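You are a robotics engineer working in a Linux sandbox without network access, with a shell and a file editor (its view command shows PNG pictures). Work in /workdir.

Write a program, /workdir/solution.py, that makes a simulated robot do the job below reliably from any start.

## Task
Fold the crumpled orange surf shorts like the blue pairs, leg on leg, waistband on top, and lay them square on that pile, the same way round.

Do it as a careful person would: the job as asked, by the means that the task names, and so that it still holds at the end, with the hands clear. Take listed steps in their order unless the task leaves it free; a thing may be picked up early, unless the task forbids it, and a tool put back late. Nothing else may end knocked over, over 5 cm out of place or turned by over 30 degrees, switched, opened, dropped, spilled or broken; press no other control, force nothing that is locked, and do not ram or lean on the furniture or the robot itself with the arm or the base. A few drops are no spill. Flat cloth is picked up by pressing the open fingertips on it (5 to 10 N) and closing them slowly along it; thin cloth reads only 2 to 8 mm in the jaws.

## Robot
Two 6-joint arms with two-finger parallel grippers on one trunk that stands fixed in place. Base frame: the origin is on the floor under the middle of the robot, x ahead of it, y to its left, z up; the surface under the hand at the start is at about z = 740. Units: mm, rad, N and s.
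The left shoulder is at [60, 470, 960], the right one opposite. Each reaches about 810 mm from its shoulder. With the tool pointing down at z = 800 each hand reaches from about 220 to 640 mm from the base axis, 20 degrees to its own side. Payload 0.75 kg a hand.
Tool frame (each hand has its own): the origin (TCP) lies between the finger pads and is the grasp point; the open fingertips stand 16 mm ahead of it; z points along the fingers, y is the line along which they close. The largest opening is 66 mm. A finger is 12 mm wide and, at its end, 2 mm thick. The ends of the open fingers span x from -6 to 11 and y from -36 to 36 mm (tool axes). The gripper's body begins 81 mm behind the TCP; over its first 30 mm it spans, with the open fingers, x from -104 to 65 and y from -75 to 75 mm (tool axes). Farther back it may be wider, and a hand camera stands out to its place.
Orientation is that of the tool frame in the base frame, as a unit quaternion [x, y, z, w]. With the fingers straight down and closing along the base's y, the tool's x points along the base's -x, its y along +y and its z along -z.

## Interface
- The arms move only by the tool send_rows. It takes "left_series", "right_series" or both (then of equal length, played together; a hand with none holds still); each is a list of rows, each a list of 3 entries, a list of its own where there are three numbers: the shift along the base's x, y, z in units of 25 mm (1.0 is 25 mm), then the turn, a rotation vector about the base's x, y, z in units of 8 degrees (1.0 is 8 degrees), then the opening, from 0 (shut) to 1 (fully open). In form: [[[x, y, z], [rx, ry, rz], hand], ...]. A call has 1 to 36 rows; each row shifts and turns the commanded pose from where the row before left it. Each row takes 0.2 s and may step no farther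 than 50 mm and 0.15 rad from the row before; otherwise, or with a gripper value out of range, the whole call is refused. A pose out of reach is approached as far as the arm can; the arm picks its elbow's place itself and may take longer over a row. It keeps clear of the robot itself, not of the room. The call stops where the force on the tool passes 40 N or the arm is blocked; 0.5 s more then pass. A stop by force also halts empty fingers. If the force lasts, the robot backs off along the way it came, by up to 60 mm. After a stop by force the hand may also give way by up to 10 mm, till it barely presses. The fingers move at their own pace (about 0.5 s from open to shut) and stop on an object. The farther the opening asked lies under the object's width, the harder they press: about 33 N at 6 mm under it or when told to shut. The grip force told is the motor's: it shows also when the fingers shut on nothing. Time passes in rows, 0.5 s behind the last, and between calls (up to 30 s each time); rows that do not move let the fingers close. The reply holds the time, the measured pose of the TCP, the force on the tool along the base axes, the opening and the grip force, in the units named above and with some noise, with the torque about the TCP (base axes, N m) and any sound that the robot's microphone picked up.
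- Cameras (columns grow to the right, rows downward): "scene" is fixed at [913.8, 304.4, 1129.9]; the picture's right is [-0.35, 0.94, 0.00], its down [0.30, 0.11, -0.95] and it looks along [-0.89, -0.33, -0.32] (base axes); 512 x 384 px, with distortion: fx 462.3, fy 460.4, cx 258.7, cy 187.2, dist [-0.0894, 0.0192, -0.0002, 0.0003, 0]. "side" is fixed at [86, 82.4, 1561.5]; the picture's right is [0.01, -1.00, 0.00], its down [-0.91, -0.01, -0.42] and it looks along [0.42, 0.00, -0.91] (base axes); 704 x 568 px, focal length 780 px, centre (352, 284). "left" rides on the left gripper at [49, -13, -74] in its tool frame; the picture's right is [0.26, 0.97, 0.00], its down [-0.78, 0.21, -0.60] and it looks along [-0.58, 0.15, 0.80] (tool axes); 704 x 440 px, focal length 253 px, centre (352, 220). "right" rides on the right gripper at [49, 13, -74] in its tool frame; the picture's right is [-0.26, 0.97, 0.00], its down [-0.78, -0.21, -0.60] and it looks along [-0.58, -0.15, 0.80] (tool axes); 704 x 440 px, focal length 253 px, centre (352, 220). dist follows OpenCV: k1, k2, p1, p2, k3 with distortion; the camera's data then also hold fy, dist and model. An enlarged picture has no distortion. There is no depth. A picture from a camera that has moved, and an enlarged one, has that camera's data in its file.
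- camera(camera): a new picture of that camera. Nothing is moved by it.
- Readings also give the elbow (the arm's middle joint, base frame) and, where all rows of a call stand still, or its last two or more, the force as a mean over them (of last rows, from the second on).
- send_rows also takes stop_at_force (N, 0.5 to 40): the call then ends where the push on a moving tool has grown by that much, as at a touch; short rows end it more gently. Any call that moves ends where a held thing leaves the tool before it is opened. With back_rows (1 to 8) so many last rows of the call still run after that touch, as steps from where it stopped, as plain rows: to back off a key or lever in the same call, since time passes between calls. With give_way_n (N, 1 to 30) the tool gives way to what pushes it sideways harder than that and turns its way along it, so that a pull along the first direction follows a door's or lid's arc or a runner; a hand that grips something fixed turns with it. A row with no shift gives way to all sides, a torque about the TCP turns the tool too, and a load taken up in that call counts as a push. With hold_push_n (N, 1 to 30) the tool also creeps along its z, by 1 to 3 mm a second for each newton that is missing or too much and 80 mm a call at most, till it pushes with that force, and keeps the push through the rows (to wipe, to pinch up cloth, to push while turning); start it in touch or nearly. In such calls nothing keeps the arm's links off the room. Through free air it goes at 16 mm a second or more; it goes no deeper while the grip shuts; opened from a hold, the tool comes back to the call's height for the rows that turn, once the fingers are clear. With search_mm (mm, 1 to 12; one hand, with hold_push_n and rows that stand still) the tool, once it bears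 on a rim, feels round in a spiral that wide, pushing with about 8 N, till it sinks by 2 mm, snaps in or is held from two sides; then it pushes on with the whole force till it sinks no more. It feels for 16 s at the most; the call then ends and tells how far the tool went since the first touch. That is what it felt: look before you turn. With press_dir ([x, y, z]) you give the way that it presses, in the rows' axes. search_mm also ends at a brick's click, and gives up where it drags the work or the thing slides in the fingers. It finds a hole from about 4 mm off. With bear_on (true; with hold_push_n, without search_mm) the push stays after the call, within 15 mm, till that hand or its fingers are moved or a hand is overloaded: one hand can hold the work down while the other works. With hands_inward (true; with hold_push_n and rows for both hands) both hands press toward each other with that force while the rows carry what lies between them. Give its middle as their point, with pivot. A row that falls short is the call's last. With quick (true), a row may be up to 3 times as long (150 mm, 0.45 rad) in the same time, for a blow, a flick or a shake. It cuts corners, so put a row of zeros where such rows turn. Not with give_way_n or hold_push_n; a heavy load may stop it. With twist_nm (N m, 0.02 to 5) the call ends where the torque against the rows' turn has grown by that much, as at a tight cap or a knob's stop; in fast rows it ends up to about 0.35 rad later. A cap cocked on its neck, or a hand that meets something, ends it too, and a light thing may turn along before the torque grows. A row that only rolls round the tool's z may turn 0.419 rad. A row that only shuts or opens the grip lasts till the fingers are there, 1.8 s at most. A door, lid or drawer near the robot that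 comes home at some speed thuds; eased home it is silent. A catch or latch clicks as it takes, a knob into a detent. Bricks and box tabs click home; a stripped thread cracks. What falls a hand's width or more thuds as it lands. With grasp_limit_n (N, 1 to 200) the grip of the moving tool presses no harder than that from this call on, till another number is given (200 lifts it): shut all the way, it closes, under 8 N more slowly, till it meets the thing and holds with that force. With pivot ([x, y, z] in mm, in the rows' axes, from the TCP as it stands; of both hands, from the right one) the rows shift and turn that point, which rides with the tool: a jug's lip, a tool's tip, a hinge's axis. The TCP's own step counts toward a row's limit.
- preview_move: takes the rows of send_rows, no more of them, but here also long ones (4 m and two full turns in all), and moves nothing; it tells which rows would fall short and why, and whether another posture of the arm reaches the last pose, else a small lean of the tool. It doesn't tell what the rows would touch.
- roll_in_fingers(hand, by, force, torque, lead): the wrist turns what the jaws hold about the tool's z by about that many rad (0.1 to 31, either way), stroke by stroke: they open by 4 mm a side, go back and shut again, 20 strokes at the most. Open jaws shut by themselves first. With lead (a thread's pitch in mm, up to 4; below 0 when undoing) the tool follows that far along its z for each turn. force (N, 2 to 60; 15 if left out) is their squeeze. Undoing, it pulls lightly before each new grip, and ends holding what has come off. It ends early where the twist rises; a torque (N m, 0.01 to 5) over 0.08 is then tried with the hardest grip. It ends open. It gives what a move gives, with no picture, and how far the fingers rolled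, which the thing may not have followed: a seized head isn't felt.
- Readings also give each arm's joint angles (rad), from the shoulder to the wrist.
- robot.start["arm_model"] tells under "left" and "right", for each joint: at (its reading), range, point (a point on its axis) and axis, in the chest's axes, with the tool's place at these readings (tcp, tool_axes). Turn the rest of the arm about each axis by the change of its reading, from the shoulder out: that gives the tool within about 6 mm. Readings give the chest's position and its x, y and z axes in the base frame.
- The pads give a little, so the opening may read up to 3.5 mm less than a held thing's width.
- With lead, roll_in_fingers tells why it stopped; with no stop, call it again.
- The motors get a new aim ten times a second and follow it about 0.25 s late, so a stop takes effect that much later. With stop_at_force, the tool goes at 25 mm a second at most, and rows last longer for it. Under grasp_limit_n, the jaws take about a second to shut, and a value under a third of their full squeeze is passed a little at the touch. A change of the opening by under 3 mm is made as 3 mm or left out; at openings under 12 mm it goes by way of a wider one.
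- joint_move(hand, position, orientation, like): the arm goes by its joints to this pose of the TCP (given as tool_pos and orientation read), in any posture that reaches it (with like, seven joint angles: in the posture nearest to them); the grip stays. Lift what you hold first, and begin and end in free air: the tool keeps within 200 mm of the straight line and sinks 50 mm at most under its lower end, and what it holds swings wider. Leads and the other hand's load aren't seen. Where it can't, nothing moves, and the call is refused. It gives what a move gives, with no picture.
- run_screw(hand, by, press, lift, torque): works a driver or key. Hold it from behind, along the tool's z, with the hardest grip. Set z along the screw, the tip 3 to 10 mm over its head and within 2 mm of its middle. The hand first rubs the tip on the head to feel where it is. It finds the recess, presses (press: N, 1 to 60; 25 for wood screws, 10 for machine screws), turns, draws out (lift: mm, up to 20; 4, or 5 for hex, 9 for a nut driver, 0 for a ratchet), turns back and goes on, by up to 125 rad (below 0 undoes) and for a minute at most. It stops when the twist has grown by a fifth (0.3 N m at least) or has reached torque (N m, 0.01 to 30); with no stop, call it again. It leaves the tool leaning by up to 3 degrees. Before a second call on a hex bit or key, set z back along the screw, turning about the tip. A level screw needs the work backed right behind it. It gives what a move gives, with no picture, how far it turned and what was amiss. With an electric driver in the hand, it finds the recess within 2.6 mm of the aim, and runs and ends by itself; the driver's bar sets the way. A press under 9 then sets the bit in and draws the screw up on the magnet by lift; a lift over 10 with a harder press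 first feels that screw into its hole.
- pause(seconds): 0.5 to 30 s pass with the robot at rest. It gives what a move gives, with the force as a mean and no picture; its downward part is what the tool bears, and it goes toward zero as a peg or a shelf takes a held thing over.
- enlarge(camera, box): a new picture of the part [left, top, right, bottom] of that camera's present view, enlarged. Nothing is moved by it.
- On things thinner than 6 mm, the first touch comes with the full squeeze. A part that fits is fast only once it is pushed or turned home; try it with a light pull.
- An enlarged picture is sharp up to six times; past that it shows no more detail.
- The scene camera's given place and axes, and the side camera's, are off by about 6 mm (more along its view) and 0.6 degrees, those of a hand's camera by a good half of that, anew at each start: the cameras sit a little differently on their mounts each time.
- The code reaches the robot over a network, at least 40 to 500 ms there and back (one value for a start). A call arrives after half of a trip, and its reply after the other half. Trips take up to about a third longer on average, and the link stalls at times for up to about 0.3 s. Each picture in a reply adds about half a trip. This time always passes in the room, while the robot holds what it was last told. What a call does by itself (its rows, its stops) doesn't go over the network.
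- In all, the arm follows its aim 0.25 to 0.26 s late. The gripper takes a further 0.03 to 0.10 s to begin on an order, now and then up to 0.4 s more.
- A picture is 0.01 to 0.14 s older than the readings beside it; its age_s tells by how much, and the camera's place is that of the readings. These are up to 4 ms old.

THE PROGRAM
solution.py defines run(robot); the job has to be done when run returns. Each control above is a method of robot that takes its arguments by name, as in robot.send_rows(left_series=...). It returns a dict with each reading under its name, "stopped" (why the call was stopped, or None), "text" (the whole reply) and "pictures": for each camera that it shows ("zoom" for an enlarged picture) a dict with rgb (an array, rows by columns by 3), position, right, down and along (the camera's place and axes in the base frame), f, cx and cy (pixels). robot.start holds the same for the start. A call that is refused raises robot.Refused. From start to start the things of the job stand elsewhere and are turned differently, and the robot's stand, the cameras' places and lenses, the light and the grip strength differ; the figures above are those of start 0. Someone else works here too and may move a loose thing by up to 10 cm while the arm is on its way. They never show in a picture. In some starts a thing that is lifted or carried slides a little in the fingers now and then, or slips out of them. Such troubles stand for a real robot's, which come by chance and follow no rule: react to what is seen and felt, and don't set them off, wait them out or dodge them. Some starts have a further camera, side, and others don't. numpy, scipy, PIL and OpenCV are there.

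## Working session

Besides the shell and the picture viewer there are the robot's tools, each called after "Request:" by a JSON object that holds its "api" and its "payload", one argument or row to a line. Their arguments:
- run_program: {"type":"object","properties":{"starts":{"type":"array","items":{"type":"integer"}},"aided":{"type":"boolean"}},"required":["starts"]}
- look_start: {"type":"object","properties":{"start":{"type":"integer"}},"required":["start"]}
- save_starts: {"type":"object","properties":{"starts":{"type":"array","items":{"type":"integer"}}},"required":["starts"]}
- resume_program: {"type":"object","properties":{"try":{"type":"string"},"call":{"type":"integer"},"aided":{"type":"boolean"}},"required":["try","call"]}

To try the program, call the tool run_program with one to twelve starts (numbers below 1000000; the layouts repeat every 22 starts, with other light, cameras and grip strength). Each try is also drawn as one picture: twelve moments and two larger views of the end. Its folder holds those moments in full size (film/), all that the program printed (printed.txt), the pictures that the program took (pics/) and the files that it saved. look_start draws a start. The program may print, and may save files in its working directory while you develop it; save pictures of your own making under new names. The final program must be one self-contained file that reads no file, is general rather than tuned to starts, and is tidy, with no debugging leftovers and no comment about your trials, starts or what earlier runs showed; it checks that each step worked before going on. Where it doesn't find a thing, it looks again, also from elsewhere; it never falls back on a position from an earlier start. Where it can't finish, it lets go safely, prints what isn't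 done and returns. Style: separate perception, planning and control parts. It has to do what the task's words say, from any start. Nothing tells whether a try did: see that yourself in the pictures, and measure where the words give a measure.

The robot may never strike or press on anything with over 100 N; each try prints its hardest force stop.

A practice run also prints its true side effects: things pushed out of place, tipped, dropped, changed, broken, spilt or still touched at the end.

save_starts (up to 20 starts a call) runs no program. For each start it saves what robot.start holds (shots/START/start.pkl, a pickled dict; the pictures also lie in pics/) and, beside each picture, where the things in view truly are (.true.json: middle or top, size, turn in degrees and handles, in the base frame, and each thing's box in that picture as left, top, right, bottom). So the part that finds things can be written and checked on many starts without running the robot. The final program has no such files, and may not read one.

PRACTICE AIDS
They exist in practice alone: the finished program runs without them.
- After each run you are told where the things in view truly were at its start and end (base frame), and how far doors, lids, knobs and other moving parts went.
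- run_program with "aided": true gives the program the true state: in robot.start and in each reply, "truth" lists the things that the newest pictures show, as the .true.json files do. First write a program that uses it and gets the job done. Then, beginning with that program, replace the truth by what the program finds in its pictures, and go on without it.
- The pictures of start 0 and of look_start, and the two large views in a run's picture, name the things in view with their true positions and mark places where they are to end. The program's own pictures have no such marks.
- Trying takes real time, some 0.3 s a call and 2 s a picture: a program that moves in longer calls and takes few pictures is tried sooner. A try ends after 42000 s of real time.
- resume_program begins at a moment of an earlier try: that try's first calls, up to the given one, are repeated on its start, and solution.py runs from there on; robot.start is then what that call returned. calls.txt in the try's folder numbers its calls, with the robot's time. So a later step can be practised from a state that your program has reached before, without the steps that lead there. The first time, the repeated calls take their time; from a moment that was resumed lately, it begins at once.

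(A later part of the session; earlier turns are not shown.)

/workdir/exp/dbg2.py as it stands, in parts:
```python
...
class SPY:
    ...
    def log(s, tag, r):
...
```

```bash
cd /workdir && for d in runs/039_start*; do echo "== $d"; cat $d/printed.txt | cut -c1-900; echo; done
```

```text
== runs/039_start18
variant 9 752 0.6; pile 294 -254 err -11 12, 2 9, 9 -7; waist True 4.3/29; pinch lean 0 4.3/29 4.7/22; wipe z 762; 
 half t117 turn -3 x 292 gap 363 W 1 186 O 462 295 side 474 | err N -19 17 W 2 19 O 461 249 , 474 234 dW 12 top 800; roll 2.3; pinch lean 2 3.5/33 8.6/33; span 189 3.5/33 7.4/29; laid 7.0/29; 
g 186 92 K 23 -28 t46 L316; g 190 144 K 18 9 t44 L280; g 203 197 K 29 70 t47 L252; g 211 240 K 36 115 t47 L200; g 161 261 K 27 98 t33 L148; g 114 257 K 22 74 t20 L96; g 68 240 K 21 46 t8 L44; g 48 231 K 20 36 t4 L24; g 31 220 K 22 26 t-1 L8; 
 over -13 9 -14 -11 hems 228 true -2 -5 -27 -6 off | O 185 297, O 211 281, W 265 212, W 268 210, N 273 36 top 815 t 174.8; draw -2 -19; 
 over -10 7 -14 -10 hems 232 true -1 -5 -27 -6 off | O 185 298, O 212 282, W 265 213, W 267 212, N 273 38 top 816 t 183.1; draw -1 -18; 
 over -11 8 -14 -10 hems 230 true 0 -5 -27 -5 off | O 185 299, O 212 284, W 264 214, W 267 214, N 273 40 top 816 t 191.6; draw -1 -18; 
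 over -9 7 -14 -10 hems 229 true 0 -6 -27 -5 off | O 185 299, O 212 284, W 264 214, W 267 215, N 272 40 top 815 t 200.1; The shorts lie folded on the pile.

== runs/039_start20
variant 10 762 0.1; pile 294 -154 err -1 -5, -0 -1, 3 -8; draw 13 -193; waist True 6.5/3; pinch lean 0 6.5/3 4.0/8; wipe z 762; draw 0 56; 
 half t97 turn -1 x 283 gap 381 W 1 187 O 464 295 side 475 | err N -15 6 W 1 9 O 462 266 , 472 247 dW 12 top 808; roll -1.4; pinch lean 10 10.4/25 10.4/25; span 185 6.8/16 6.8/15; laid 6.5/14; 
g 204 109 K 18 -4 t49 L308; g 214 157 K 25 44 t52 L296; g 231 206 K 38 108 t57 L276; g 233 244 K 45 146 t56 L236; g 182 265 K 28 131 t42 L184; g 133 267 K 14 105 t29 L132; g 84 260 K 7 76 t17 L80; g 46 242 K 4 53 t7 L36; g 29 232 K 4 39 t2 L20; g 18 226 K 4 32 t-1 L8; 
 over 0 4 -23 -2 hems 220 true 6 -1 -31 0 off | O 169 309, O 197 286, W 266 225, W 261 218, N 276 46 top 818 t 146.2; The shorts lie folded on the pile.

== runs/039_start22
variant 0 762 0.6; pile 294 -254 err 0 -0, -0 -2, 1 1; waist True 5.4/11; pinch lean 6 4.5/31 4.2/31; wipe z 762; draw 0 50; 
 half t91 turn -4 x 295 gap 390 W -7 186 O 471 300 side 492 | err N -13 8 W 5 8 O 471 283 , 464 288 dW 16 top 804; roll -1.3; pinch lean 1 6.3/7 6.6/26; span 192 3.6/31 6.3/26; laid 6.3/25; 
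g 206 116 K 33 -11 t49 L296; g 206 165 K 36 32 t47 L272; g 214 217 K 44 94 t50 L240; g 200 250 K 42 113 t44 L188; g 146 259 K 28 94 t31 L136; g 97 251 K 20 67 t19 L84; g 56 235 K 17 40 t8 L40; g 40 225 K 16 27 t3 L20; g 28 216 K 17 18 t-1 L8; 
 over -7 -4 -3 -21 hems 219 true 4 -5 -8 -12 OK | O 194 284, O 201 305, W 271 204, W 250 203, N 273 34 top 818 t 141.4; draw -2 -29; 
 over -7 -5 -3 -14 hems 220 true 3 -5 -9 -5 OK | O 194 286, O 204 312, W 270 207, W 250 207, N 273 37 top 817 t 149.0; draw -2 -22; 
 over -7 -4 -3 -12 hems 221 true 3 -5 -9 -3 OK | O 194 286, O 204 314, W 270 208, W 250 207, N 273 38 top 817 t 156.8; draw -2 -20; 
 over -6 -5 -4 -11 hems 220 true 2 -5 -10 -3 OK | O 194 286, O 205 314, W 270 208, W 250 207, N 273 38 top 817 t 164.9; The shorts lie folded on the pile.

== runs/039_start24
variant 1 752 0.6; pile 294 -254 err 12 1, 8 -8, -6 -12; draw 0 -124; waist True 4.1/32; pinch lean 0 4.1/31 4.3/33; wipe z 762; draw 0 54; 
 half t98 turn -4 x 300 gap 382 W -6 180 O 463 295 side 483 | err N -2 6 W 3 8 O 442 251 , 475 234 dW 20 top 803; roll -4.6; pinch lean 5 3.8/33 6.8/18; span 199 3.8/34 6.7/17; laid 6.7/17; 
g 220 104 K 45 -13 t49 L268; g 197 150 K 48 9 t42 L220; g 168 196 K 37 37 t34 L168; g 133 232 K 28 59 t26 L116; g 83 231 K 21 36 t13 L64; g 54 220 K 19 17 t6 L36; g 34 212 K 20 5 t0 L12; g 29 212 K 20 5 t-1 L8; 
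 over 9 -1 7 -5 hems 226 true 14 -2 -6 -24 OK | O 154 293, O 207 287, W 255 192, W 267 192, N 276 15 top 814 t 142.9; The shorts lie folded on the pile.

== runs/039_start26
variant 2 762 0.1; pile 294 -254 err -6 2, -1 4, 4 -2; draw -23 -73; waist True 4.2/8; pinch lean 0 4.2/7 4.4/31; wipe z 762; draw 0 72; 
 half t100 turn -2 x 266 gap 390 W 8 187 O 462 294 side 466 | err N -13 -0 W -2 -4 O 441 271 , 468 255 dW 10 top 803; wipe z 762; 
 half t116 turn -1 x 274 gap 378 W 9 188 O 458 292 side 461 | err N -15 -3 W -1 0 O 445 263 , 462 245 dW 16 top 801; wipe z 762; 
 half t132 turn -0 x 274 gap 370 W 11 187 O 460 293 side 461 | err N -16 -3 W -1 -0 O 452 269 , 461 237 dW 17 top 799; roll -0.7; pinch lean 1 7.5/21 10.7/27; span 182 4.6/31 7.0/16; laid 6.9/15; 
g 197 104 K 18 -12 t54 L364; g 212 151 K 22 43 t58 L360; g 238 200 K 42 110 t65 L336; g 278 234 K 72 172 t72 L300; g 234 262 K 55 159 t60 L252; g 183 281 K 34 139 t46 L196; g 129 287 K 21 115 t32 L140; g 77 277 K 14 86 t20 L88; g 34 257 K 11 57 t7 L36; g 17 244 K 13 46 t3 L20; 
 over 18 -5 -31 12 hems 190 true 18 -4 -33 16 off | O 138 333, O 171 316, W 269 226, W 253 228, N 272 50 top 816 t 181.6; LET GO; Not done: the shorts lie folded on the pile, but differ from it: near edge by 18 mm, left edge by -31 mm

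== runs/039_start27
variant 3 752 0.1; pile 294 -254 err -3 12, 2 6, 6 -6; LET GO; waist True 5.6/9; pinch lean 0 4.8/23 8.8/18; wipe z 762; draw 0 58; 
 half t131 turn -4 x 284 gap 388 W 2 186 O 458 292 side 468 | err N -14 11 W 2 9 O 449 252 , 475 234 dW 11 top 805; roll 1.3; pinch lean 1 7.6/11 9.0/23; span 194 4.8/23 7.4/19; laid 7.4/20; 
g 196 98 K 27 -15 t49 L312; g 199 147 K 24 18 t46 L280; g 212 201 K 38 78 t50 L252; g 213 240 K 42 112 t48 L204; g 164 264 K 32 102 t34 L152; g 111 265 K 25 81 t21 L100; g 65 249 K 25 52 t9 L48; g 42 235 K 26 36 t3 L20; g 29 225 K 28 26 t-1 L8; 
 over -1 10 -14 -5 hems 225 true 5 8 -23 -19 OK | O 158 298, O 202 290, W 272 218, W 268 215, N 286 44 top 815 t 183.8; The shorts lie folded on the pile.

== runs/039_start28
variant 11 752 0.1; pile 294 -254 err -14 11, -3 10, 8 -7; waist True 5.9/4; pinch lean 0 5.9/3 3.8/32; wipe z 762; draw 0 48; 
 half t114 turn -3 x 276 gap 390 W -5 185 O 461 294 side 478 | err N -11 15 W 1 21 O 458 255 , 473 235 dW 8 top 806; roll 2.5; pinch lean 3 4.5/10 8.8/30; span 174 4.1/8 7.4/25; laid 6.8/23; 
g 174 83 K 11 -31 t45 L332; g 184 134 K 11 2 t43 L292; g 201 187 K 21 56 t45 L252; g 217 234 K 37 105 t46 L200; g 172 255 K 32 89 t31 L144; g 121 252 K 28 65 t18 L88; g 77 238 K 27 40 t7 L44; g 60 230 K 28 30 t2 L20; g 47 222 K 30 22 t-2 L8; 
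 over -29 21 2 -21 hems 239 true -23 8 -28 -22 off | O 225 277, O 248 262, W 281 207, W 278 215, N 285 38 top 816 t 170.8; draw -2 -29; 
 over -30 17 2 -21 hems 239 true -25 9 -28 -22 off | O 225 276, O 248 262, W 280 207, W 277 226, N 284 48 top 811 t 179.2; draw -2 -29; 
 over -32 18 3 -20 hems 240 true -25 10 -31 -21 off | O 225 276, O 249 262, W 281 208, W 278 234, N 284 56 top 816 t 187.5; draw -2 -28; 
 over -28 15 2 -19 hems 238 true -22 10 -34 -21 off | O 225 277, O 248 261, W 281 208, W 273 246, N 284 68 top 820 t 195.8; LET GO; Not done: the shorts lie folded on the pile, but differ from it: near edge by -28 mm, far edge by 15 mm

== runs/039_start30
variant 4 762 0.6; pile 294 -254 err 4 14, 7 4, 3 -10; waist True 3.1/26; pinch lean 12 3.1/27 6.1/4; wipe z 762; draw 0 61; 
 half t94 turn -1 x 271 gap 390 W 10 183 O 472 301 side 477 | err N -16 8 W -1 1 O 467 280 , 477 269 dW 16 top 803; roll 0.2; pinch lean 0 8.8/23 11.1/27; span 202 8.6/23 10.1/24; laid 7.8/18; 
g 206 100 K 24 -30 t56 L384; g 220 149 K 33 9 t63 L412; g 249 197 K 59 83 t72 L408;  100, 15]), x_scale=[4, 1, 4, 1]).x
                         ^^^^^^^^^^^^^^^^^^^^^^^^^^^^^^^^^^^^^^^^^^^^^^^^^^^^^^^^^^^^^^^^^^^^
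    return func(*args, **kwargs)
    raise ValueError("Initial guess is outside of provided bounds")
ValueError: Initial guess is outside of provided bounds


== runs/039_start32
variant 5 752 0.6; pile 294 -254 err 7 -1, 4 -6, -4 -4; waist True 3.2/27; pinch lean 0 3.2/27 6.2/12; wipe z 762; draw 0 56; 
 half t100 turn -4 x 294 gap 387 W 2 188 O 469 299 side 480 | err N -14 18 W 4 7 O 461 284 , 477 260 dW 18 top 803; roll -4.5; pinch lean 4 9.4/32 10.2/30; span 182 8.2/28 6.7/20; laid 6.7/19; 
g 207 98 K 27 1 t50 L288; g 202 150 K 35 28 t45 L236; g 188 203 K 40 65 t39 L176; g 142 225 K 32 56 t25 L116; g 95 214 K 26 25 t12 L72; g 60 201 K 26 -2 t1 L24; g 42 207 K 22 -3 t-3 L16; g 42 214 K 17 4 t-2 L8; 
 over -3 2 7 -30 hems 230 true -1 -2 -9 -32 off | O 182 285, O 209 277, W 273 204, W 269 190, N 276 28 top 814 t 155.0; draw -3 -38; 
 over -1 2 6 -22 hems 228 true -0 -2 -10 -20 OK | O 185 297, O 213 293, W 274 206, W 270 192, N 276 29 top 814 t 163.2; draw -3 -30; 
 over -1 4 3 -18 hems 226 true 1 -3 -10 -19 OK | O 186 298, O 214 296, W 275 207, W 271 194, N 275 30 top 814 t 171.4; draw -2 -26; 
 over 0 2 2 -15 hems 227 true 1 -2 -10 -18 OK | O 186 299, O 217 298, W 276 209, W 271 196, N 275 32 top 815 t 179.7; The shorts lie folded on the pile.

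== runs/039_start34
variant 6 762 0.1; pile 294 -254 err 13 10, 12 -7, -7 -7; waist True 5.0/6; pinch lean 0 5.0/5 6.7/11; wipe z 762; draw 0 76; 
 half t79 turn -4 x 289 gap 390 W -3 190 O 477 304 side 494 | err N -20 -1 W -1 -3 O 454 286 , 466 269 dW 10 top 800; roll -3.9; pinch lean 4 7.0/10 10.9/19; span 206 3.9/21 10.1/17; laid 6.7/10; 
g 217 104 K 47 -18 t47 L264; g 194 150 K 37 -3 t39 L224; g 171 199 K 30 30 t33 L172; g 144 243 K 17 59 t26 L120; g 93 249 K 9 43 t14 L68; g 59 239 K 9 23 t5 L32; g 41 231 K 10 13 t1 L12; g 34 227 K 11 9 t-1 L8; 
 over 4 16 -5 4 hems 200 true 3 16 -20 10 off | O 160 327, O 189 316, W 291 198, W 286 196, N 287 28 top 816 t 123.1; LET GO; Not done: the shorts lie folded on the pile, but differ from it: far edge by 16 mm

== runs/039_start38
variant 7 752 0.1; pile 294 -254 err 6 3, 5 -3, -1 -8; waist True 4.2/33; pinch lean 0 4.2/33 6.6/18; wipe z 762; draw 0 69; 
 half t108 turn -3 x 285 gap 386 W -1 186 O 469 299 side 483 | err N -15 -0 W 3 -4 O 455 276 , 463 259 dW 9 top 807; roll -4.3; pinch lean 4 3.8/33 6.6/27; span 187 3.8/33 6.6/27; laid 6.6/27; 
g 206 99 K 31 -7 t49 L276; g 195 151 K 29 28 t44 L248; g 196 204 K 31 88 t46 L224; g 182 238 K 27 111 t42 L184; g 135 243 K 15 90 t30 L132; g 88 235 K 3 58 t18 L80; g 49 220 K -1 31 t7 L36; g 33 211 K -1 19 t3 L20; g 21 204 K -0 10 t-1 L8; 
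 over 8 4 -0 -18 hems 204 true 11 7 -1 -20 OK | O 153 297, O 178 280, W 281 185, W 264 187, N 273 22 top 817 t 167.6; draw -2 -26; 
 over 8 3 -1 -10 hems 199 true 11 6 -1 -10 OK | O 147 307, O 177 292, W 281 185, W 264 187, N 273 22 top 816 t 176.2; draw -2 -17; 
 over 9 5 -0 -9 hems 200 true 11 6 -1 -9 OK | O 148 308, O 179 292, W 281 185, W 264 187, N 273 22 top 816 t 184.4; The shorts lie folded on the pile.

== runs/039_start39
variant 8 762 0.6; pile 294 -154 err 5 1, -0 -4, -2 -7; waist True 5.0/30; pinch lean 22 5.0/29 5.3/19; wipe z 762; draw 0 68; 
 half t93 turn -6 x 311 gap 384 W -14 185 O 462 295 side 489 | err N -9 2 W 9 9 O 462 271 , 450 275 dW 17 top 810; roll -2.9; pinch lean 26 3.4/31 8.7/27; span 194 3.4/31 7.4/23; laid 7.1/22; 
g 210 108 K 32 -6 t48 L272; g 198 157 K 33 27 t44 L248; g 197 210 K 27 87 t45 L228; g 185 251 K 21 122 t41 L184; g 137 257 K 8 95 t29 L128; g 89 250 K 1 63 t16 L76; g 53 238 K -2 41 t7 L36; g 34 229 K -1 28 t2 L12; g 25 224 K -0 22 t-1 L8; 
 over 10 -5 -15 -15 hems 195 true 13 -6 -22 -18 OK | O 177 286, O 167 299, W 267 216, W 248 210, N 271 39 top 815 t 146.3; draw -2 -23; 
 over 12 -8 -18 -4 hems 189 true 13 -7 -23 -5 OK | O 177 286, O 168 312, W 267 219, W 248 214, N 270 42 top 816 t 154.0; The shorts lie folded on the pile.
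```

```bash
cd /workdir && cat tmp/fit5.py; echo ------; cat tmp/simtow.py; echo -----; cat dry5.py; echo ----; cat pk.py; echo ---; cat wt.py; echo; cat tmp/edge.py
```

```text
import sys,re,glob,numpy as np
from scipy.optimize import least_squares
np.set_printoptions(suppress=True,precision=1,linewidth=200)
def F(t): t=np.radians(t); return np.array([[np.cos(t),-np.sin(t)],[np.sin(t),np.cos(t)]])
RUNS={}
for R in sorted(sum([glob.glob(g) for g in sys.argv[1:]],[])):
    st=[(np.array(m[:2],float),np.array(m[2:4],float),float(m[4])) for m in re.findall(r'g (-?\d+) (-?\d+) K (-?\d+) (-?\d+) t(-?\d+)',open(R+'/printed.txt').read())]
    if st: RUNS[R[5:]]=st
if __name__=='__main__':
  rows=[]
  for R,st in RUNS.items():
    print(R,' | '.join('%.0f %.0f'%tuple(F(t)@(g-k)) for g,k,t in st))
    for i,(a,b) in enumerate(zip(st,st[1:])):
        t=(a[2]+b[2])/2; u=F(t)@(b[0]-a[0]); l=np.linalg.norm(u); c=lambda s:s[1]+np.array([130,0])@F(s[2])
        if l>18: rows.append((np.degrees(np.arctan2(u[1],-u[0])),l,*(F(t)@(c(b)-c(a))/l),np.radians(b[2]-a[2])*220/l,i,t))
  rows=np.array(rows)
  for name,sel in (('first',rows[:,5]==0),('later',rows[:,5]>0)):
    for lo in range(-50,90,10):
        r=rows[sel&(rows[:,0]>=lo)&(rows[:,0]<lo+10)]
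        if len(r): print(name,'phi %4.0f n %2d t %3.0f  mid %5.2f %5.2f rot %5.2f  sd %.2f %.2f %.2f'%(r[:,0].mean(),len(r),r[:,6].mean(),*r[:,2:5].mean(0),*r[:,2:5].std(0)))
------
import sys,time; sys.path.insert(0,'.'); sys.path.insert(0,'tmp')
from tools import *
from edge import mod
M=mod('src'); rng=np.random.default_rng(1); I=lambda v:' '.join('%.0f'%x for x in np.ravel(v)); AX=M.AXLE
pile=M.Pile(np.array([297.,-254,764]),np.array([575.,-254,770]),np.zeros(3)); E=[]
def towed(s,goal,ax):
    axle=M.offset(s.near,s.turn,ax[0],-ax[1],0); bend=M.wrap(M.angle_of(axle-s.grip)-M.angle_of(s.grip-goal)); d=M.flat_distance(s.grip,goal)
    sw=2*np.degrees(np.arctan(np.tan(np.radians(bend/2))*np.exp(-d/M.flat_distance(s.grip,axle))))-bend
    return M.Packet(goal,goal+(s.near-s.grip)[:2]@M.axes_at(sw),s.turn+sw)
for n in range(60):
    t=48+rng.normal()*4.5; K=pile.place(33+rng.normal()*11,-15+rng.normal()*12,0); g=M.offset(K,t,28+rng.normal()*10,-212-rng.normal()*8,805); true=M.Packet(g,K,t); ax=(150+rng.normal()*22,12+rng.normal()*10); out=''; t0=time.time(); tot=0
    for k in range(10):
        p=M.Packet(true.grip,true.near+rng.normal(size=3)*1.5,true.turn+rng.normal()*.6); way=M.plan_tow(p,pile)
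        out+=' | %s t%.0f L%.0f'%(I(pile.measure(p.near)),p.turn,4*len(way))
        if np.sum(p.misses(pile)**2)-np.sum(way[-1].misses(pile)**2)<1: break
        for q in M.first_stretch(way): true=towed(true,q.grip,ax)
    E.append(true.misses(pile)*[9,12,6,6])
    if n<14 or np.abs(E[-1]).max()>16: print(out,'=>',I(E[-1]),'%.1fs'%(time.time()-t0))
print(np.mean(E,0),np.std(E,0))
-----
"""dry run of solution.py against a kinematic stub that draws flat outlines"""
import sys,pickle,json,numpy as np,os,importlib.util,cv2,time
from scipy.spatial.transform import Rotation as Rot
sys.path.insert(0,'/workdir/exp'); import lib2
AX=np.array([[0.2565,0.9666,0.0],[-0.775,0.2062,-0.5974],[-0.5776,0.1525,0.8021]])
HEAP=[(455,264,768),(442,266,765),(415,270,768),(385,222,750),(330,175,745),(355,140,745),(305,135,750),(290,103,752),(300,88,750),(290,72,752),(300,60,750),(385,-10,760),(470,0,750),(572,-22,745),(604,78,742),(500,200,750)]
PILE=[(-139,158),(139,158),(139,-27),(61,-60),(61,-158),(-139,-110)]
class Stub:
    class Refused(Exception): pass
    def __init__(s,i):
        s.start=pickle.load(open(f'/workdir/shots/{i}/start.pkl','rb')); T=s.start['truth']=[t for c in ('side','scene','right') for t in json.load(open(f'/workdir/shots/{i}/pics/000_{c}.true.json'))['things']]; s.s=dict(s.start); s.s.pop('arm_model')
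        s.t=[t for t in T if t['name'].startswith('orange')][0]; f,a=lib2.heap_frame(s.t); s.cloth=np.array([[*f(x,y),z] for x,y,z in HEAP])
        b=[t for t in T if 'blue' in t['name'] and t['centre'][2]>758] or [dict(name='blue',centre=[436,-410,764],yaw=-89)]; T+=b; s.pile=np.array([[x+b[0]['centre'][0],y+b[0]['centre'][1],768] for x,y in PILE]); s.k=0
        s.fing={h:(np.asarray(s.start['pictures'][h]['rgb']).max(2)<70)&(np.arange(440)[:,None]>135) for h in('left','right')}; s.n=0
    def send_rows(s,**k):
        s.s=dict(s.s); n=0; s.n+=1; was=s.s['left_opening']
        for h in('left','right'):
            J=[]
            for r in k.get(h+'_series',[]):
                m=3 if k.get('quick') else 1
                assert np.linalg.norm(r[0])*25<=50*m and np.radians(np.linalg.norm(r[1])*8)<=.15*m and 0<=r[2]<=1
                p=np.array(s.s[h+'_tool_pos'])+np.array(r[0])*25; s.s[h+'_tool_pos']=p.tolist(); R=Rot.from_rotvec(np.radians(r[1])*8)*Rot.from_quat(s.s[h+'_orientation'])
                s.s[h+'_orientation']=R.as_quat().tolist(); s.s[h+'_opening']=max(5.6,r[2]*66); w,j=lib2.joints(h,p,R.as_matrix()); J.append([w,*j])
            n=max(n,len(J)); J=np.array(J)
            if len(J) and (J[:,0].max()>598.5 or np.abs(np.diff(J[:,1],prepend=J[0,1])).max()>(45 if k.get('quick') else 25) or J[:,2].max()>120 or J[:,2].min()<8 or np.abs(J[:,3]).max()>165): print('\n  PLAN',s.n,h,'reach %.0f'%J[:,0].max(),'q4',J[:,1].round(),'q5',J[:,2].min().round(),J[:,2].max().round(),'q6',J[:,3].min().round(),J[:,3].max().round())
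        assert n<=36
        if was<6 and s.s["left_opening"]>6:
            s.k+=1; x,y,_=s.s['left_tool_pos']
            if s.k==1: y-=45; s.cloth=np.array([(x-25,y,750),(x+160,y,750),(x+235,y-230,750),(x+265,y-455,750),(x-25,y-430,750)]); s.t=dict(s.t,own_corners=[[0,0,0]]*4,neck=[x,y,750]); s.pulled=False
            else: s.cloth=s.pile*[1,1,0]+[-15,20,782]; c=s.cloth.tolist(); s.t=dict(s.t,corners=c[:4],own_corners=[c[4],c[4],c[2],c[2]],neck=c[1])
        if s.k==0 and len(k.get('left_series',[]))>12 and 'right_series' not in k and not k.get('quick') and s.s['left_opening']>60: s.cloth=s.cloth+np.sum([r[0] for r in k['left_series']],0)*[25,25,0]
        if s.k==1 and not s.pulled and len(k.get('left_series',[]))>10 and 'right_series' not in k and not k.get('quick'): s.cloth=s.cloth+np.sum([r[0] for r in k['left_series']],0)*[25,25,0]; s.pulled=True
        s.s['time']=round(s.s['time']+n*.2+.7,1); return s.s
    def enlarge(s,**k): return {}
    def camera(s,camera):
        s.s['time']+=.3
        if camera not in('left','right'): return dict(truth=[s.t])
        R=Rot.from_quat(s.s[camera+'_orientation']).as_matrix(); m=np.array([1,1 if camera=='left' else -1,1]); A=AX*m*np.array([[m[1]],[1],[1]])@R.T; c=np.array(s.s[camera+'_tool_pos'])+R@(np.array([48.8,-12.8,-73.6])*m)
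        im=np.full((440,704,3),(165,125,85),np.uint8)
        for V,col in((s.pile,(40,80,170)),(s.cloth,(200,85,40))):
            X=np.concatenate([np.linspace(a,b,30) for a,b in zip(V,np.roll(V,-1,0))]); d=(X-c)@A.T; u=d[:,:2]/np.maximum(d[:,2:],5)*252.9+[351.5,219.5]; cv2.fillPoly(im,[np.round(u).astype(np.int32)],col)
        im[s.fing[camera]]=30
        if os.environ.get('SAVE'): cv2.imwrite(f'dry_{s.n}_{camera}.png',im[:,:,::-1])
        return dict(truth=[s.t],pictures={camera:dict(rgb=im,position=c,right=A[0],down=A[1],along=A[2],f=252.9,cx=352,cy=220)})
sp=importlib.util.spec_from_file_location('sol','/workdir/solution.py'); m=importlib.util.module_from_spec(sp); sys.modules['sol']=m; sp.loader.exec_module(m)
os.chdir('/workdir/tmp')
m.find_band_corner=lambda v,g,t,r:g
def feel(s,p): s.move((3,p)); s.move((3,p.moved([0,0,-25]))); return 740
m.Arms.feel_table=feel
m.packet_corner=lambda v,k,g,t,p:g
for i in sys.argv[1:]:
    print('\n== start',i); t=time.process_time(); m.run(Stub(int(i))); print('cpu %.1f'%(time.process_time()-t))
----
"""pk.py RUN cols starts: the views from over the pile after the lay, rectified"""
import sys
from tools import *
ims=[];labs=[]
for s in sys.argv[3:]:
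    s,*sel=s.split(':'); R=f'runs/{sys.argv[1]}_start{s}'
    F=[f for f in sorted(glob.glob(R+'/pics/*right.png')) if json.load(open(f[:-4]+'.json'))['position'][2]>1150 and int(f[-13:-10])>25]
    for f in ([F[int(i)] for i in sel[0].split(',')] if sel else F):
        ims.append(rect(load(f),785,(210,650),(-640,-130),1.3)); labs.append(s+' '+f[-13:-10])
mont(ims,'tmp/a2.png',int(sys.argv[2]),ims[0].shape[1],labs)
---
"""wt.py RUN cols starts: the left camera's watch views"""
import sys
from tools import *
ims=[];labs=[]
for s in sys.argv[3:]:
    s,*sel=s.split(':'); R=f'runs/{sys.argv[1]}_start{s}'; A=sorted(glob.glob(R+'/pics/*left.png')); pos=lambda f:np.array(json.load(open(f[:-4]+'.json'))['position'])
    F=[f for f in A if pos(f)[1]<-20 and pos(f)[2]>1050]
    for f in ([F[int(i)] for i in sel[0].split(',')] if sel else F):
        ims.append(cv2.imread(f)); labs.append(s+' '+f[-13:-9]+str(pos(f).round()))
mont(ims,'tmp/a1.png',int(sys.argv[2]),1600//int(sys.argv[2]),labs)

import sys; sys.path.insert(0,'.')
from tools import *
import os,re,random
def mod(d):
    g={'__name__':'m'+d.replace('/','')}; import types; m=types.ModuleType(g['__name__']); sys.modules[g['__name__']]=m
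    exec(''.join(open(f).read() for f in sorted(glob.glob(d+'/[a-c]_*.py'))),m.__dict__); return m
if __name__=='__main__':
  N,O=mod('src'),mod('tmp/src_037'); out=[]; n=0
  for R in sorted(glob.glob('runs/03[78]_start*')):
    a=re.search(r'pile (\S+) \S+ err (\S+)',open(R+'/printed.txt').read()); x=float(a[1])+float(a[2])
    for f in sorted(glob.glob(R+'/pics/*left.png')+glob.glob(R+'/pics/*right.png'))[14:]:
        p=load(f)
        if p['position'][0]>420: continue
        n+=1; a=N.View(p,edge=x-42).patches(N.orange); b=O.View(p,edge=x-60).patches(O.orange,752)
        big=lambda l:l==1+np.bincount(l.ravel(),minlength=2)[1:].argmax()
        A,B=big(a),big(b)
        if B.sum()>3000 or A.sum()>3000: out.append(((A^B).sum(),f,A,B,a>0))
  out.sort(key=lambda r:-r[0]); print(n,[r[0] for r in out[:60]]); ims=[]
  for d,f,A,B,a in out[:20]:
    im=cv2.imread(f); im[a&~A]=(0,255,255); im[A&~B]=(0,255,0); im[B&~A]=(255,0,255); ims.append(im)
  mont(ims,'tmp/a1.png',4,400,[r[1][5:].replace('/pics','') for r in out[:20]])
```

```bash
cd /workdir && cp -r src tmp/src_039 && python tmp/fit5.py 'runs/039_start*' && python tmp/fit5.py 'runs/038_start*' | tail -32; head -c 700 runs/038_start22/printed.txt
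```

```text
039_start18 27 201 | 30 217 | 26 214 | 28 213 | 24 210 | 24 203 | 20 199 | 14 196 | 12 194
039_start20 37 215 | 27 219 | 23 215 | 24 211 | 25 203 | 26 199 | 20 198 | 19 193 | 18 194 | 17 194
039_start22 18 214 | 19 215 | 15 209 | 18 208 | 16 202 | 13 199 | 11 199 | 14 199 | 14 198
039_start24 27 209 | 16 204 | 20 205 | 19 202 | 17 204 | 14 206 | 14 207 | 13 207
039_start26 11 213 | 9 218 | 1 216 | 5 215 | 0 207 | 1 206 | 0 203 | -6 201 | -2 201 | -6 198
039_start27 26 202 | 29 215 | 18 212 | 19 213 | 19 208 | 14 203 | 9 201 | 6 200 | 4 199
039_start28 35 196 | 37 215 | 35 220 | 32 219 | 35 214 | 31 207 | 25 203 | 25 201 | 24 199
039_start30 -6 224 | -40 230 | -50 216
039_start32 41 200 | 32 204 | 28 200 | 28 200 | 28 199 | 30 204 | 31 209 | 32 209
039_start34 27 208 | 26 218 | 26 219 | 33 221 | 32 220 | 31 220 | 27 219 | 27 218
039_start38 35 202 | 34 204 | 31 199 | 30 198 | 27 193 | 26 195 | 27 194 | 24 194 | 24 194
039_start39 34 209 | 28 208 | 33 207 | 39 205 | 34 204 | 33 204 | 31 202 | 28 202 | 29 202
first phi   18 n  1 t  46  mid -0.26  0.65 rot -0.52  sd 0.00 0.00 0.00
first phi   20 n  1 t  43  mid -0.34  0.43 rot -0.60  sd 0.00 0.00 0.00
first phi   33 n  3 t  47  mid -0.41  0.66 rot -0.34  sd 0.10 0.02 0.03
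first phi   46 n  4 t  50  mid -0.57  0.51 rot -0.00  sd 0.03 0.18 0.31
first phi   53 n  3 t  50  mid -0.66  0.55 rot  0.13  sd 0.18 0.04 0.20
later phi  -42 n  1 t   5  mid  0.14 -0.08 rot -0.72  sd 0.00 0.00 0.00
later phi  -34 n 25 t  20  mid  0.08 -0.02 rot -0.95  sd 0.04 0.07 0.08
later phi  -27 n 14 t  19  mid  0.07  0.04 rot -0.97  sd 0.04 0.08 0.08
later phi  -15 n  4 t  35  mid  0.03  0.28 rot -1.01  sd 0.07 0.07 0.10
later phi   -6 n  1 t  32  mid -0.04  0.39 rot -1.05  sd 0.00 0.00 0.00
later phi   18 n  3 t  22  mid -0.35  0.57 rot -0.66  sd 0.11 0.10 0.11
later phi   25 n  4 t  39  mid -0.47  0.67 rot -0.50  sd 0.03 0.03 0.09
later phi   33 n  3 t  47  mid -0.59  0.76 rot -0.29  sd 0.15 0.04 0.14
later phi   44 n  3 t  46  mid -0.75  0.73 rot  0.01  sd 0.12 0.03 0.15
later phi   55 n  7 t  53  mid -0.79  0.72 rot  0.31  sd 0.14 0.09 0.19
later phi   64 n  2 t  45  mid -0.51  0.81 rot  0.11  sd 0.03 0.07 0.03
later phi   71 n  1 t  68  mid -0.89  0.66 rot  0.51  sd 0.00 0.00 0.00Traceback (most recent call last):
  File "/workdir/tmp/fit5.py", line 17, in <module>
    for name,sel in (('first',rows[:,5]==0),('later',rows[:,5]>0)):
                              ~~~~^^^^^
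IndexError: too many indices for array: array is 1-dimensional, but 2 were indexed
head: cannot open 'runs/038_start22/printed.txt' for reading: No such file or directory
```

```bash
cd /workdir && python - <<'E'
import json,glob
for R in sorted(glob.glob('runs/039_start*')):
    L=[json.loads(l) for l in open(R+'/log.jsonl')]
    T=[t for l in L for t in l.get('truth',[]) if t['name'].startswith('orange')]
    t=T[-1]
    print(R[5:],{k:v for k,v in t.items() if k not in('own_corners',)} if R.endswith('22') else {k:t[k] for k in t if k in('size','corners','yaw','lies_open','top_z')})
B=[t for l in L for t in l.get('truth',[]) if 'blue' in t['name']]
print(B[-1]); print(B[-2])
E
ls runs/039_start22; cat tmp/ov.py
```

```text
039_start18 {'corners': [[299.0, -542.0, 782.0], [486.0, -564.0, 774.0], [567.0, -290.0, 801.0], [309.0, -282.0, 796.0]], 'top_z': 815.0, 'lies_open': 0.29}
039_start20 {'corners': [[293.0, -446.0, 790.0], [470.0, -468.0, 772.0], [572.0, -196.0, 789.0], [303.0, -185.0, 788.0]], 'top_z': 818.0, 'lies_open': 0.3}
039_start22 {'name': 'orange surf shorts', 'centre': [426.0, -396.0, 783.0], 'corners': [[297.0, -519.0, 792.0], [505.0, -564.0, 774.0], [568.0, -287.0, 790.0], [319.0, -264.0, 794.0]], 'top_z': 817.0, 'lies_open': 0.29, 'neck': [568.0, -287.0, 790.0]}
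039_start24 {'corners': [[285.0, -515.0, 790.0], [506.0, -537.0, 783.0], [570.0, -264.0, 791.0], [326.0, -259.0, 796.0]], 'top_z': 814.0, 'lies_open': 0.3}
039_start26 {'corners': [[282.0, -560.0, 772.0], [469.0, -574.0, 769.0], [569.0, -300.0, 790.0], [305.0, -288.0, 788.0]], 'top_z': 816.0, 'lies_open': 0.3}
039_start27 {'corners': [[294.0, -535.0, 799.0], [509.0, -539.0, 790.0], [581.0, -293.0, 791.0], [324.0, -276.0, 793.0]], 'top_z': 815.0, 'lies_open': 0.29}
039_start28 {'corners': [[326.0, -288.0, 810.0], [321.0, -551.0, 790.0], [528.0, -540.0, 771.0], [583.0, -304.0, 784.0]], 'top_z': 820.0, 'lies_open': 0.28}
039_start30 {'corners': [[362.0, -182.0, 742.0], [563.0, -502.0, 822.0], [705.0, -389.0, 754.0], [628.0, -154.0, 753.0]], 'top_z': 824.0, 'lies_open': 0.36}
039_start32 {'corners': [[298.0, -524.0, 785.0], [516.0, -548.0, 778.0], [565.0, -272.0, 791.0], [316.0, -264.0, 781.0]], 'top_z': 815.0, 'lies_open': 0.3}
039_start34 {'corners': [[296.0, -547.0, 780.0], [489.0, -567.0, 776.0], [589.0, -282.0, 776.0], [326.0, -273.0, 786.0]], 'top_z': 816.0, 'lies_open': 0.31}
039_start38 {'corners': [[288.0, -530.0, 771.0], [484.0, -540.0, 789.0], [579.0, -280.0, 777.0], [313.0, -256.0, 790.0]], 'top_z': 816.0, 'lies_open': 0.31}
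039_start39 {'corners': [[286.0, -423.0, 781.0], [468.0, -463.0, 786.0], [566.0, -191.0, 783.0], [305.0, -177.0, 780.0]], 'top_z': 816.0, 'lies_open': 0.29}
{'name': 'folded blue shorts', 'centre': [428.0, -313.0, 748.0], 'size': [317.0, 278.0, 16.0], 'yaw': -91.0, 'tilt': 0, 'foot_top_z': [737.0, 758.0]}
{'name': 'folded blue shorts', 'centre': [436.0, -310.0, 764.0], 'size': [317.0, 278.0, 16.0], 'yaw': -89.0, 'tilt': 0, 'foot_top_z': [756.0, 772.0]}
calls.txt
film
film.png
log.jsonl
pics
printed.txt
solution.py
import sys; sys.path.insert(0,'.'); sys.path.insert(0,'tmp')
from tools import *
from edge import mod
M=mod('src'); I=lambda v:' '.join('%4.0f'%x for x in np.ravel(v)); ims=[];labs=[]
for R in sorted(sum([glob.glob(g) for g in sys.argv[1:]],[])):
    if ' over ' not in open(R+'/printed.txt').read(): continue
    L=[json.loads(l) for l in open(R+'/log.jsonl')]
    b=[x for d in L for x in d.get('truth',[]) if 'blue' in x['name'] and x['centre'][2]>758][0]
    c=np.array(b['centre'],float); t=b['yaw']+90; n=c-139*M.heading(t)+158.5*M.heading(t+90); pile=M.Pile(n,M.at_height(n+278*M.heading(t),770),n+280*M.heading(t-90))
    A=sorted(glob.glob(R+'/pics/*right.png')); pos=lambda f:np.array(json.load(open(f[:-4]+'.json'))['position'])
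    F=[f for f in A if pos(f)[2]>1150]
    m=M.mount_shift('right',[load(A[1]),load(A[0])]); f0=[f for f in F if int(f[-13:-10])<40][-1]
    v=M.View(load(f0),m,edge=n[0]-42); turn=M.camera_turn(v,pile)
    v=v.turned(turn); q=pile.measure(M.outline(v,M.blue,pile.place(130,140,768),100))
    v2=M.View(load(A[-1]),m,n[0]-42).turned(turn); o=M.overhang(v2,pile); r=pile.measure(M.outline(v2,M.orange,pile.place(130,140,787),100))
    t=[x for d in L for x in d.get('truth',[]) if x['name'].startswith('orange')][-1]; T=pile.measure(np.array(t['corners']+t['own_corners']+[t['neck']]))
    print(R[5:].ljust(12),'blue',I([q[:,0].min(),q[:,0].max(),q[:,1].min(),q[:,1].max()]),'dpos',I(pos(A[-1])-pos(f0)),'| over',I(list(o.values())),'true',I([-T[:,0].min(),T[:,0].max()-278,-T[:,1].min(),T[:,1].max()-317]))
    im=np.full((360,380,3),255,np.uint8); P=lambda p:np.c_[p[:,1]+30,320-p[:,0]].astype(np.int32)
    cv2.polylines(im,[P(q)],True,(255,0,0),1); cv2.polylines(im,[P(r)],True,(0,100,255),1); cv2.rectangle(im,(30,42),(347,320),(180,180,180),1)
    for p in P(T): cv2.circle(im,tuple(map(int,p)),3,(0,0,0),-1)
    ims.append(im); labs.append(R[9:])
mont(ims,'tmp/a1.png',4,380,labs)
```

```bash
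cd /workdir && sed -i 's/o=M.overhang(v2,pile)/o=M.find_lie(v2,pile).over/' tmp/ov.py && python tmp/ov.py 'runs/039_start*'
```

```text
039_start18  blue    4  278   -1  305 dpos    2    0    0 | over   -5    7  -15   -6 true    0   -6  -28   -4
039_start20  blue    4  276   -1  304 dpos   -0   10   -6 | over    1    3  -24   -2 true    6   -1  -31    0
039_start22  blue    5  275   -1  302 dpos    1    1    2 | over   -6   -4   -4  -10 true    2   -5  -10   -3
039_start24  blue    5  275   -1  301 dpos    4    3   -2 | over    5    0    8   -8 true   14   -2   -6  -24
039_start26  blue    4  277   -1  305 dpos   -2    1    2 | over   21   -6  -31   13 true   18   -4  -34   17
039_start27  blue    3  277   -1  306 dpos   -3   -3   -0 | over    0    9  -14   -3 true    5    8  -23  -19
039_start28  blue    3  277   -1  306 dpos    4   -1   -2 | over  -25   15    0  -15 true  -22   10  -35  -20
039_start32  blue    4  273   -1  302 dpos   10    2    1 | over   -2    3    2  -16 true    1   -2  -10  -18
039_start34  blue    4  276   -1  302 dpos    9   -5   -1 | over   -2   22   -8    7 true    3   16  -20   10
039_start38  blue    4  276   -1  304 dpos   -2    1   -0 | over    7    4    0  -10 true   11    6   -2   -8
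039_start39  blue    5  274   -1  302 dpos   -9    3   -1 | over    9   -6  -17   -4 true   13   -7  -23   -5
```

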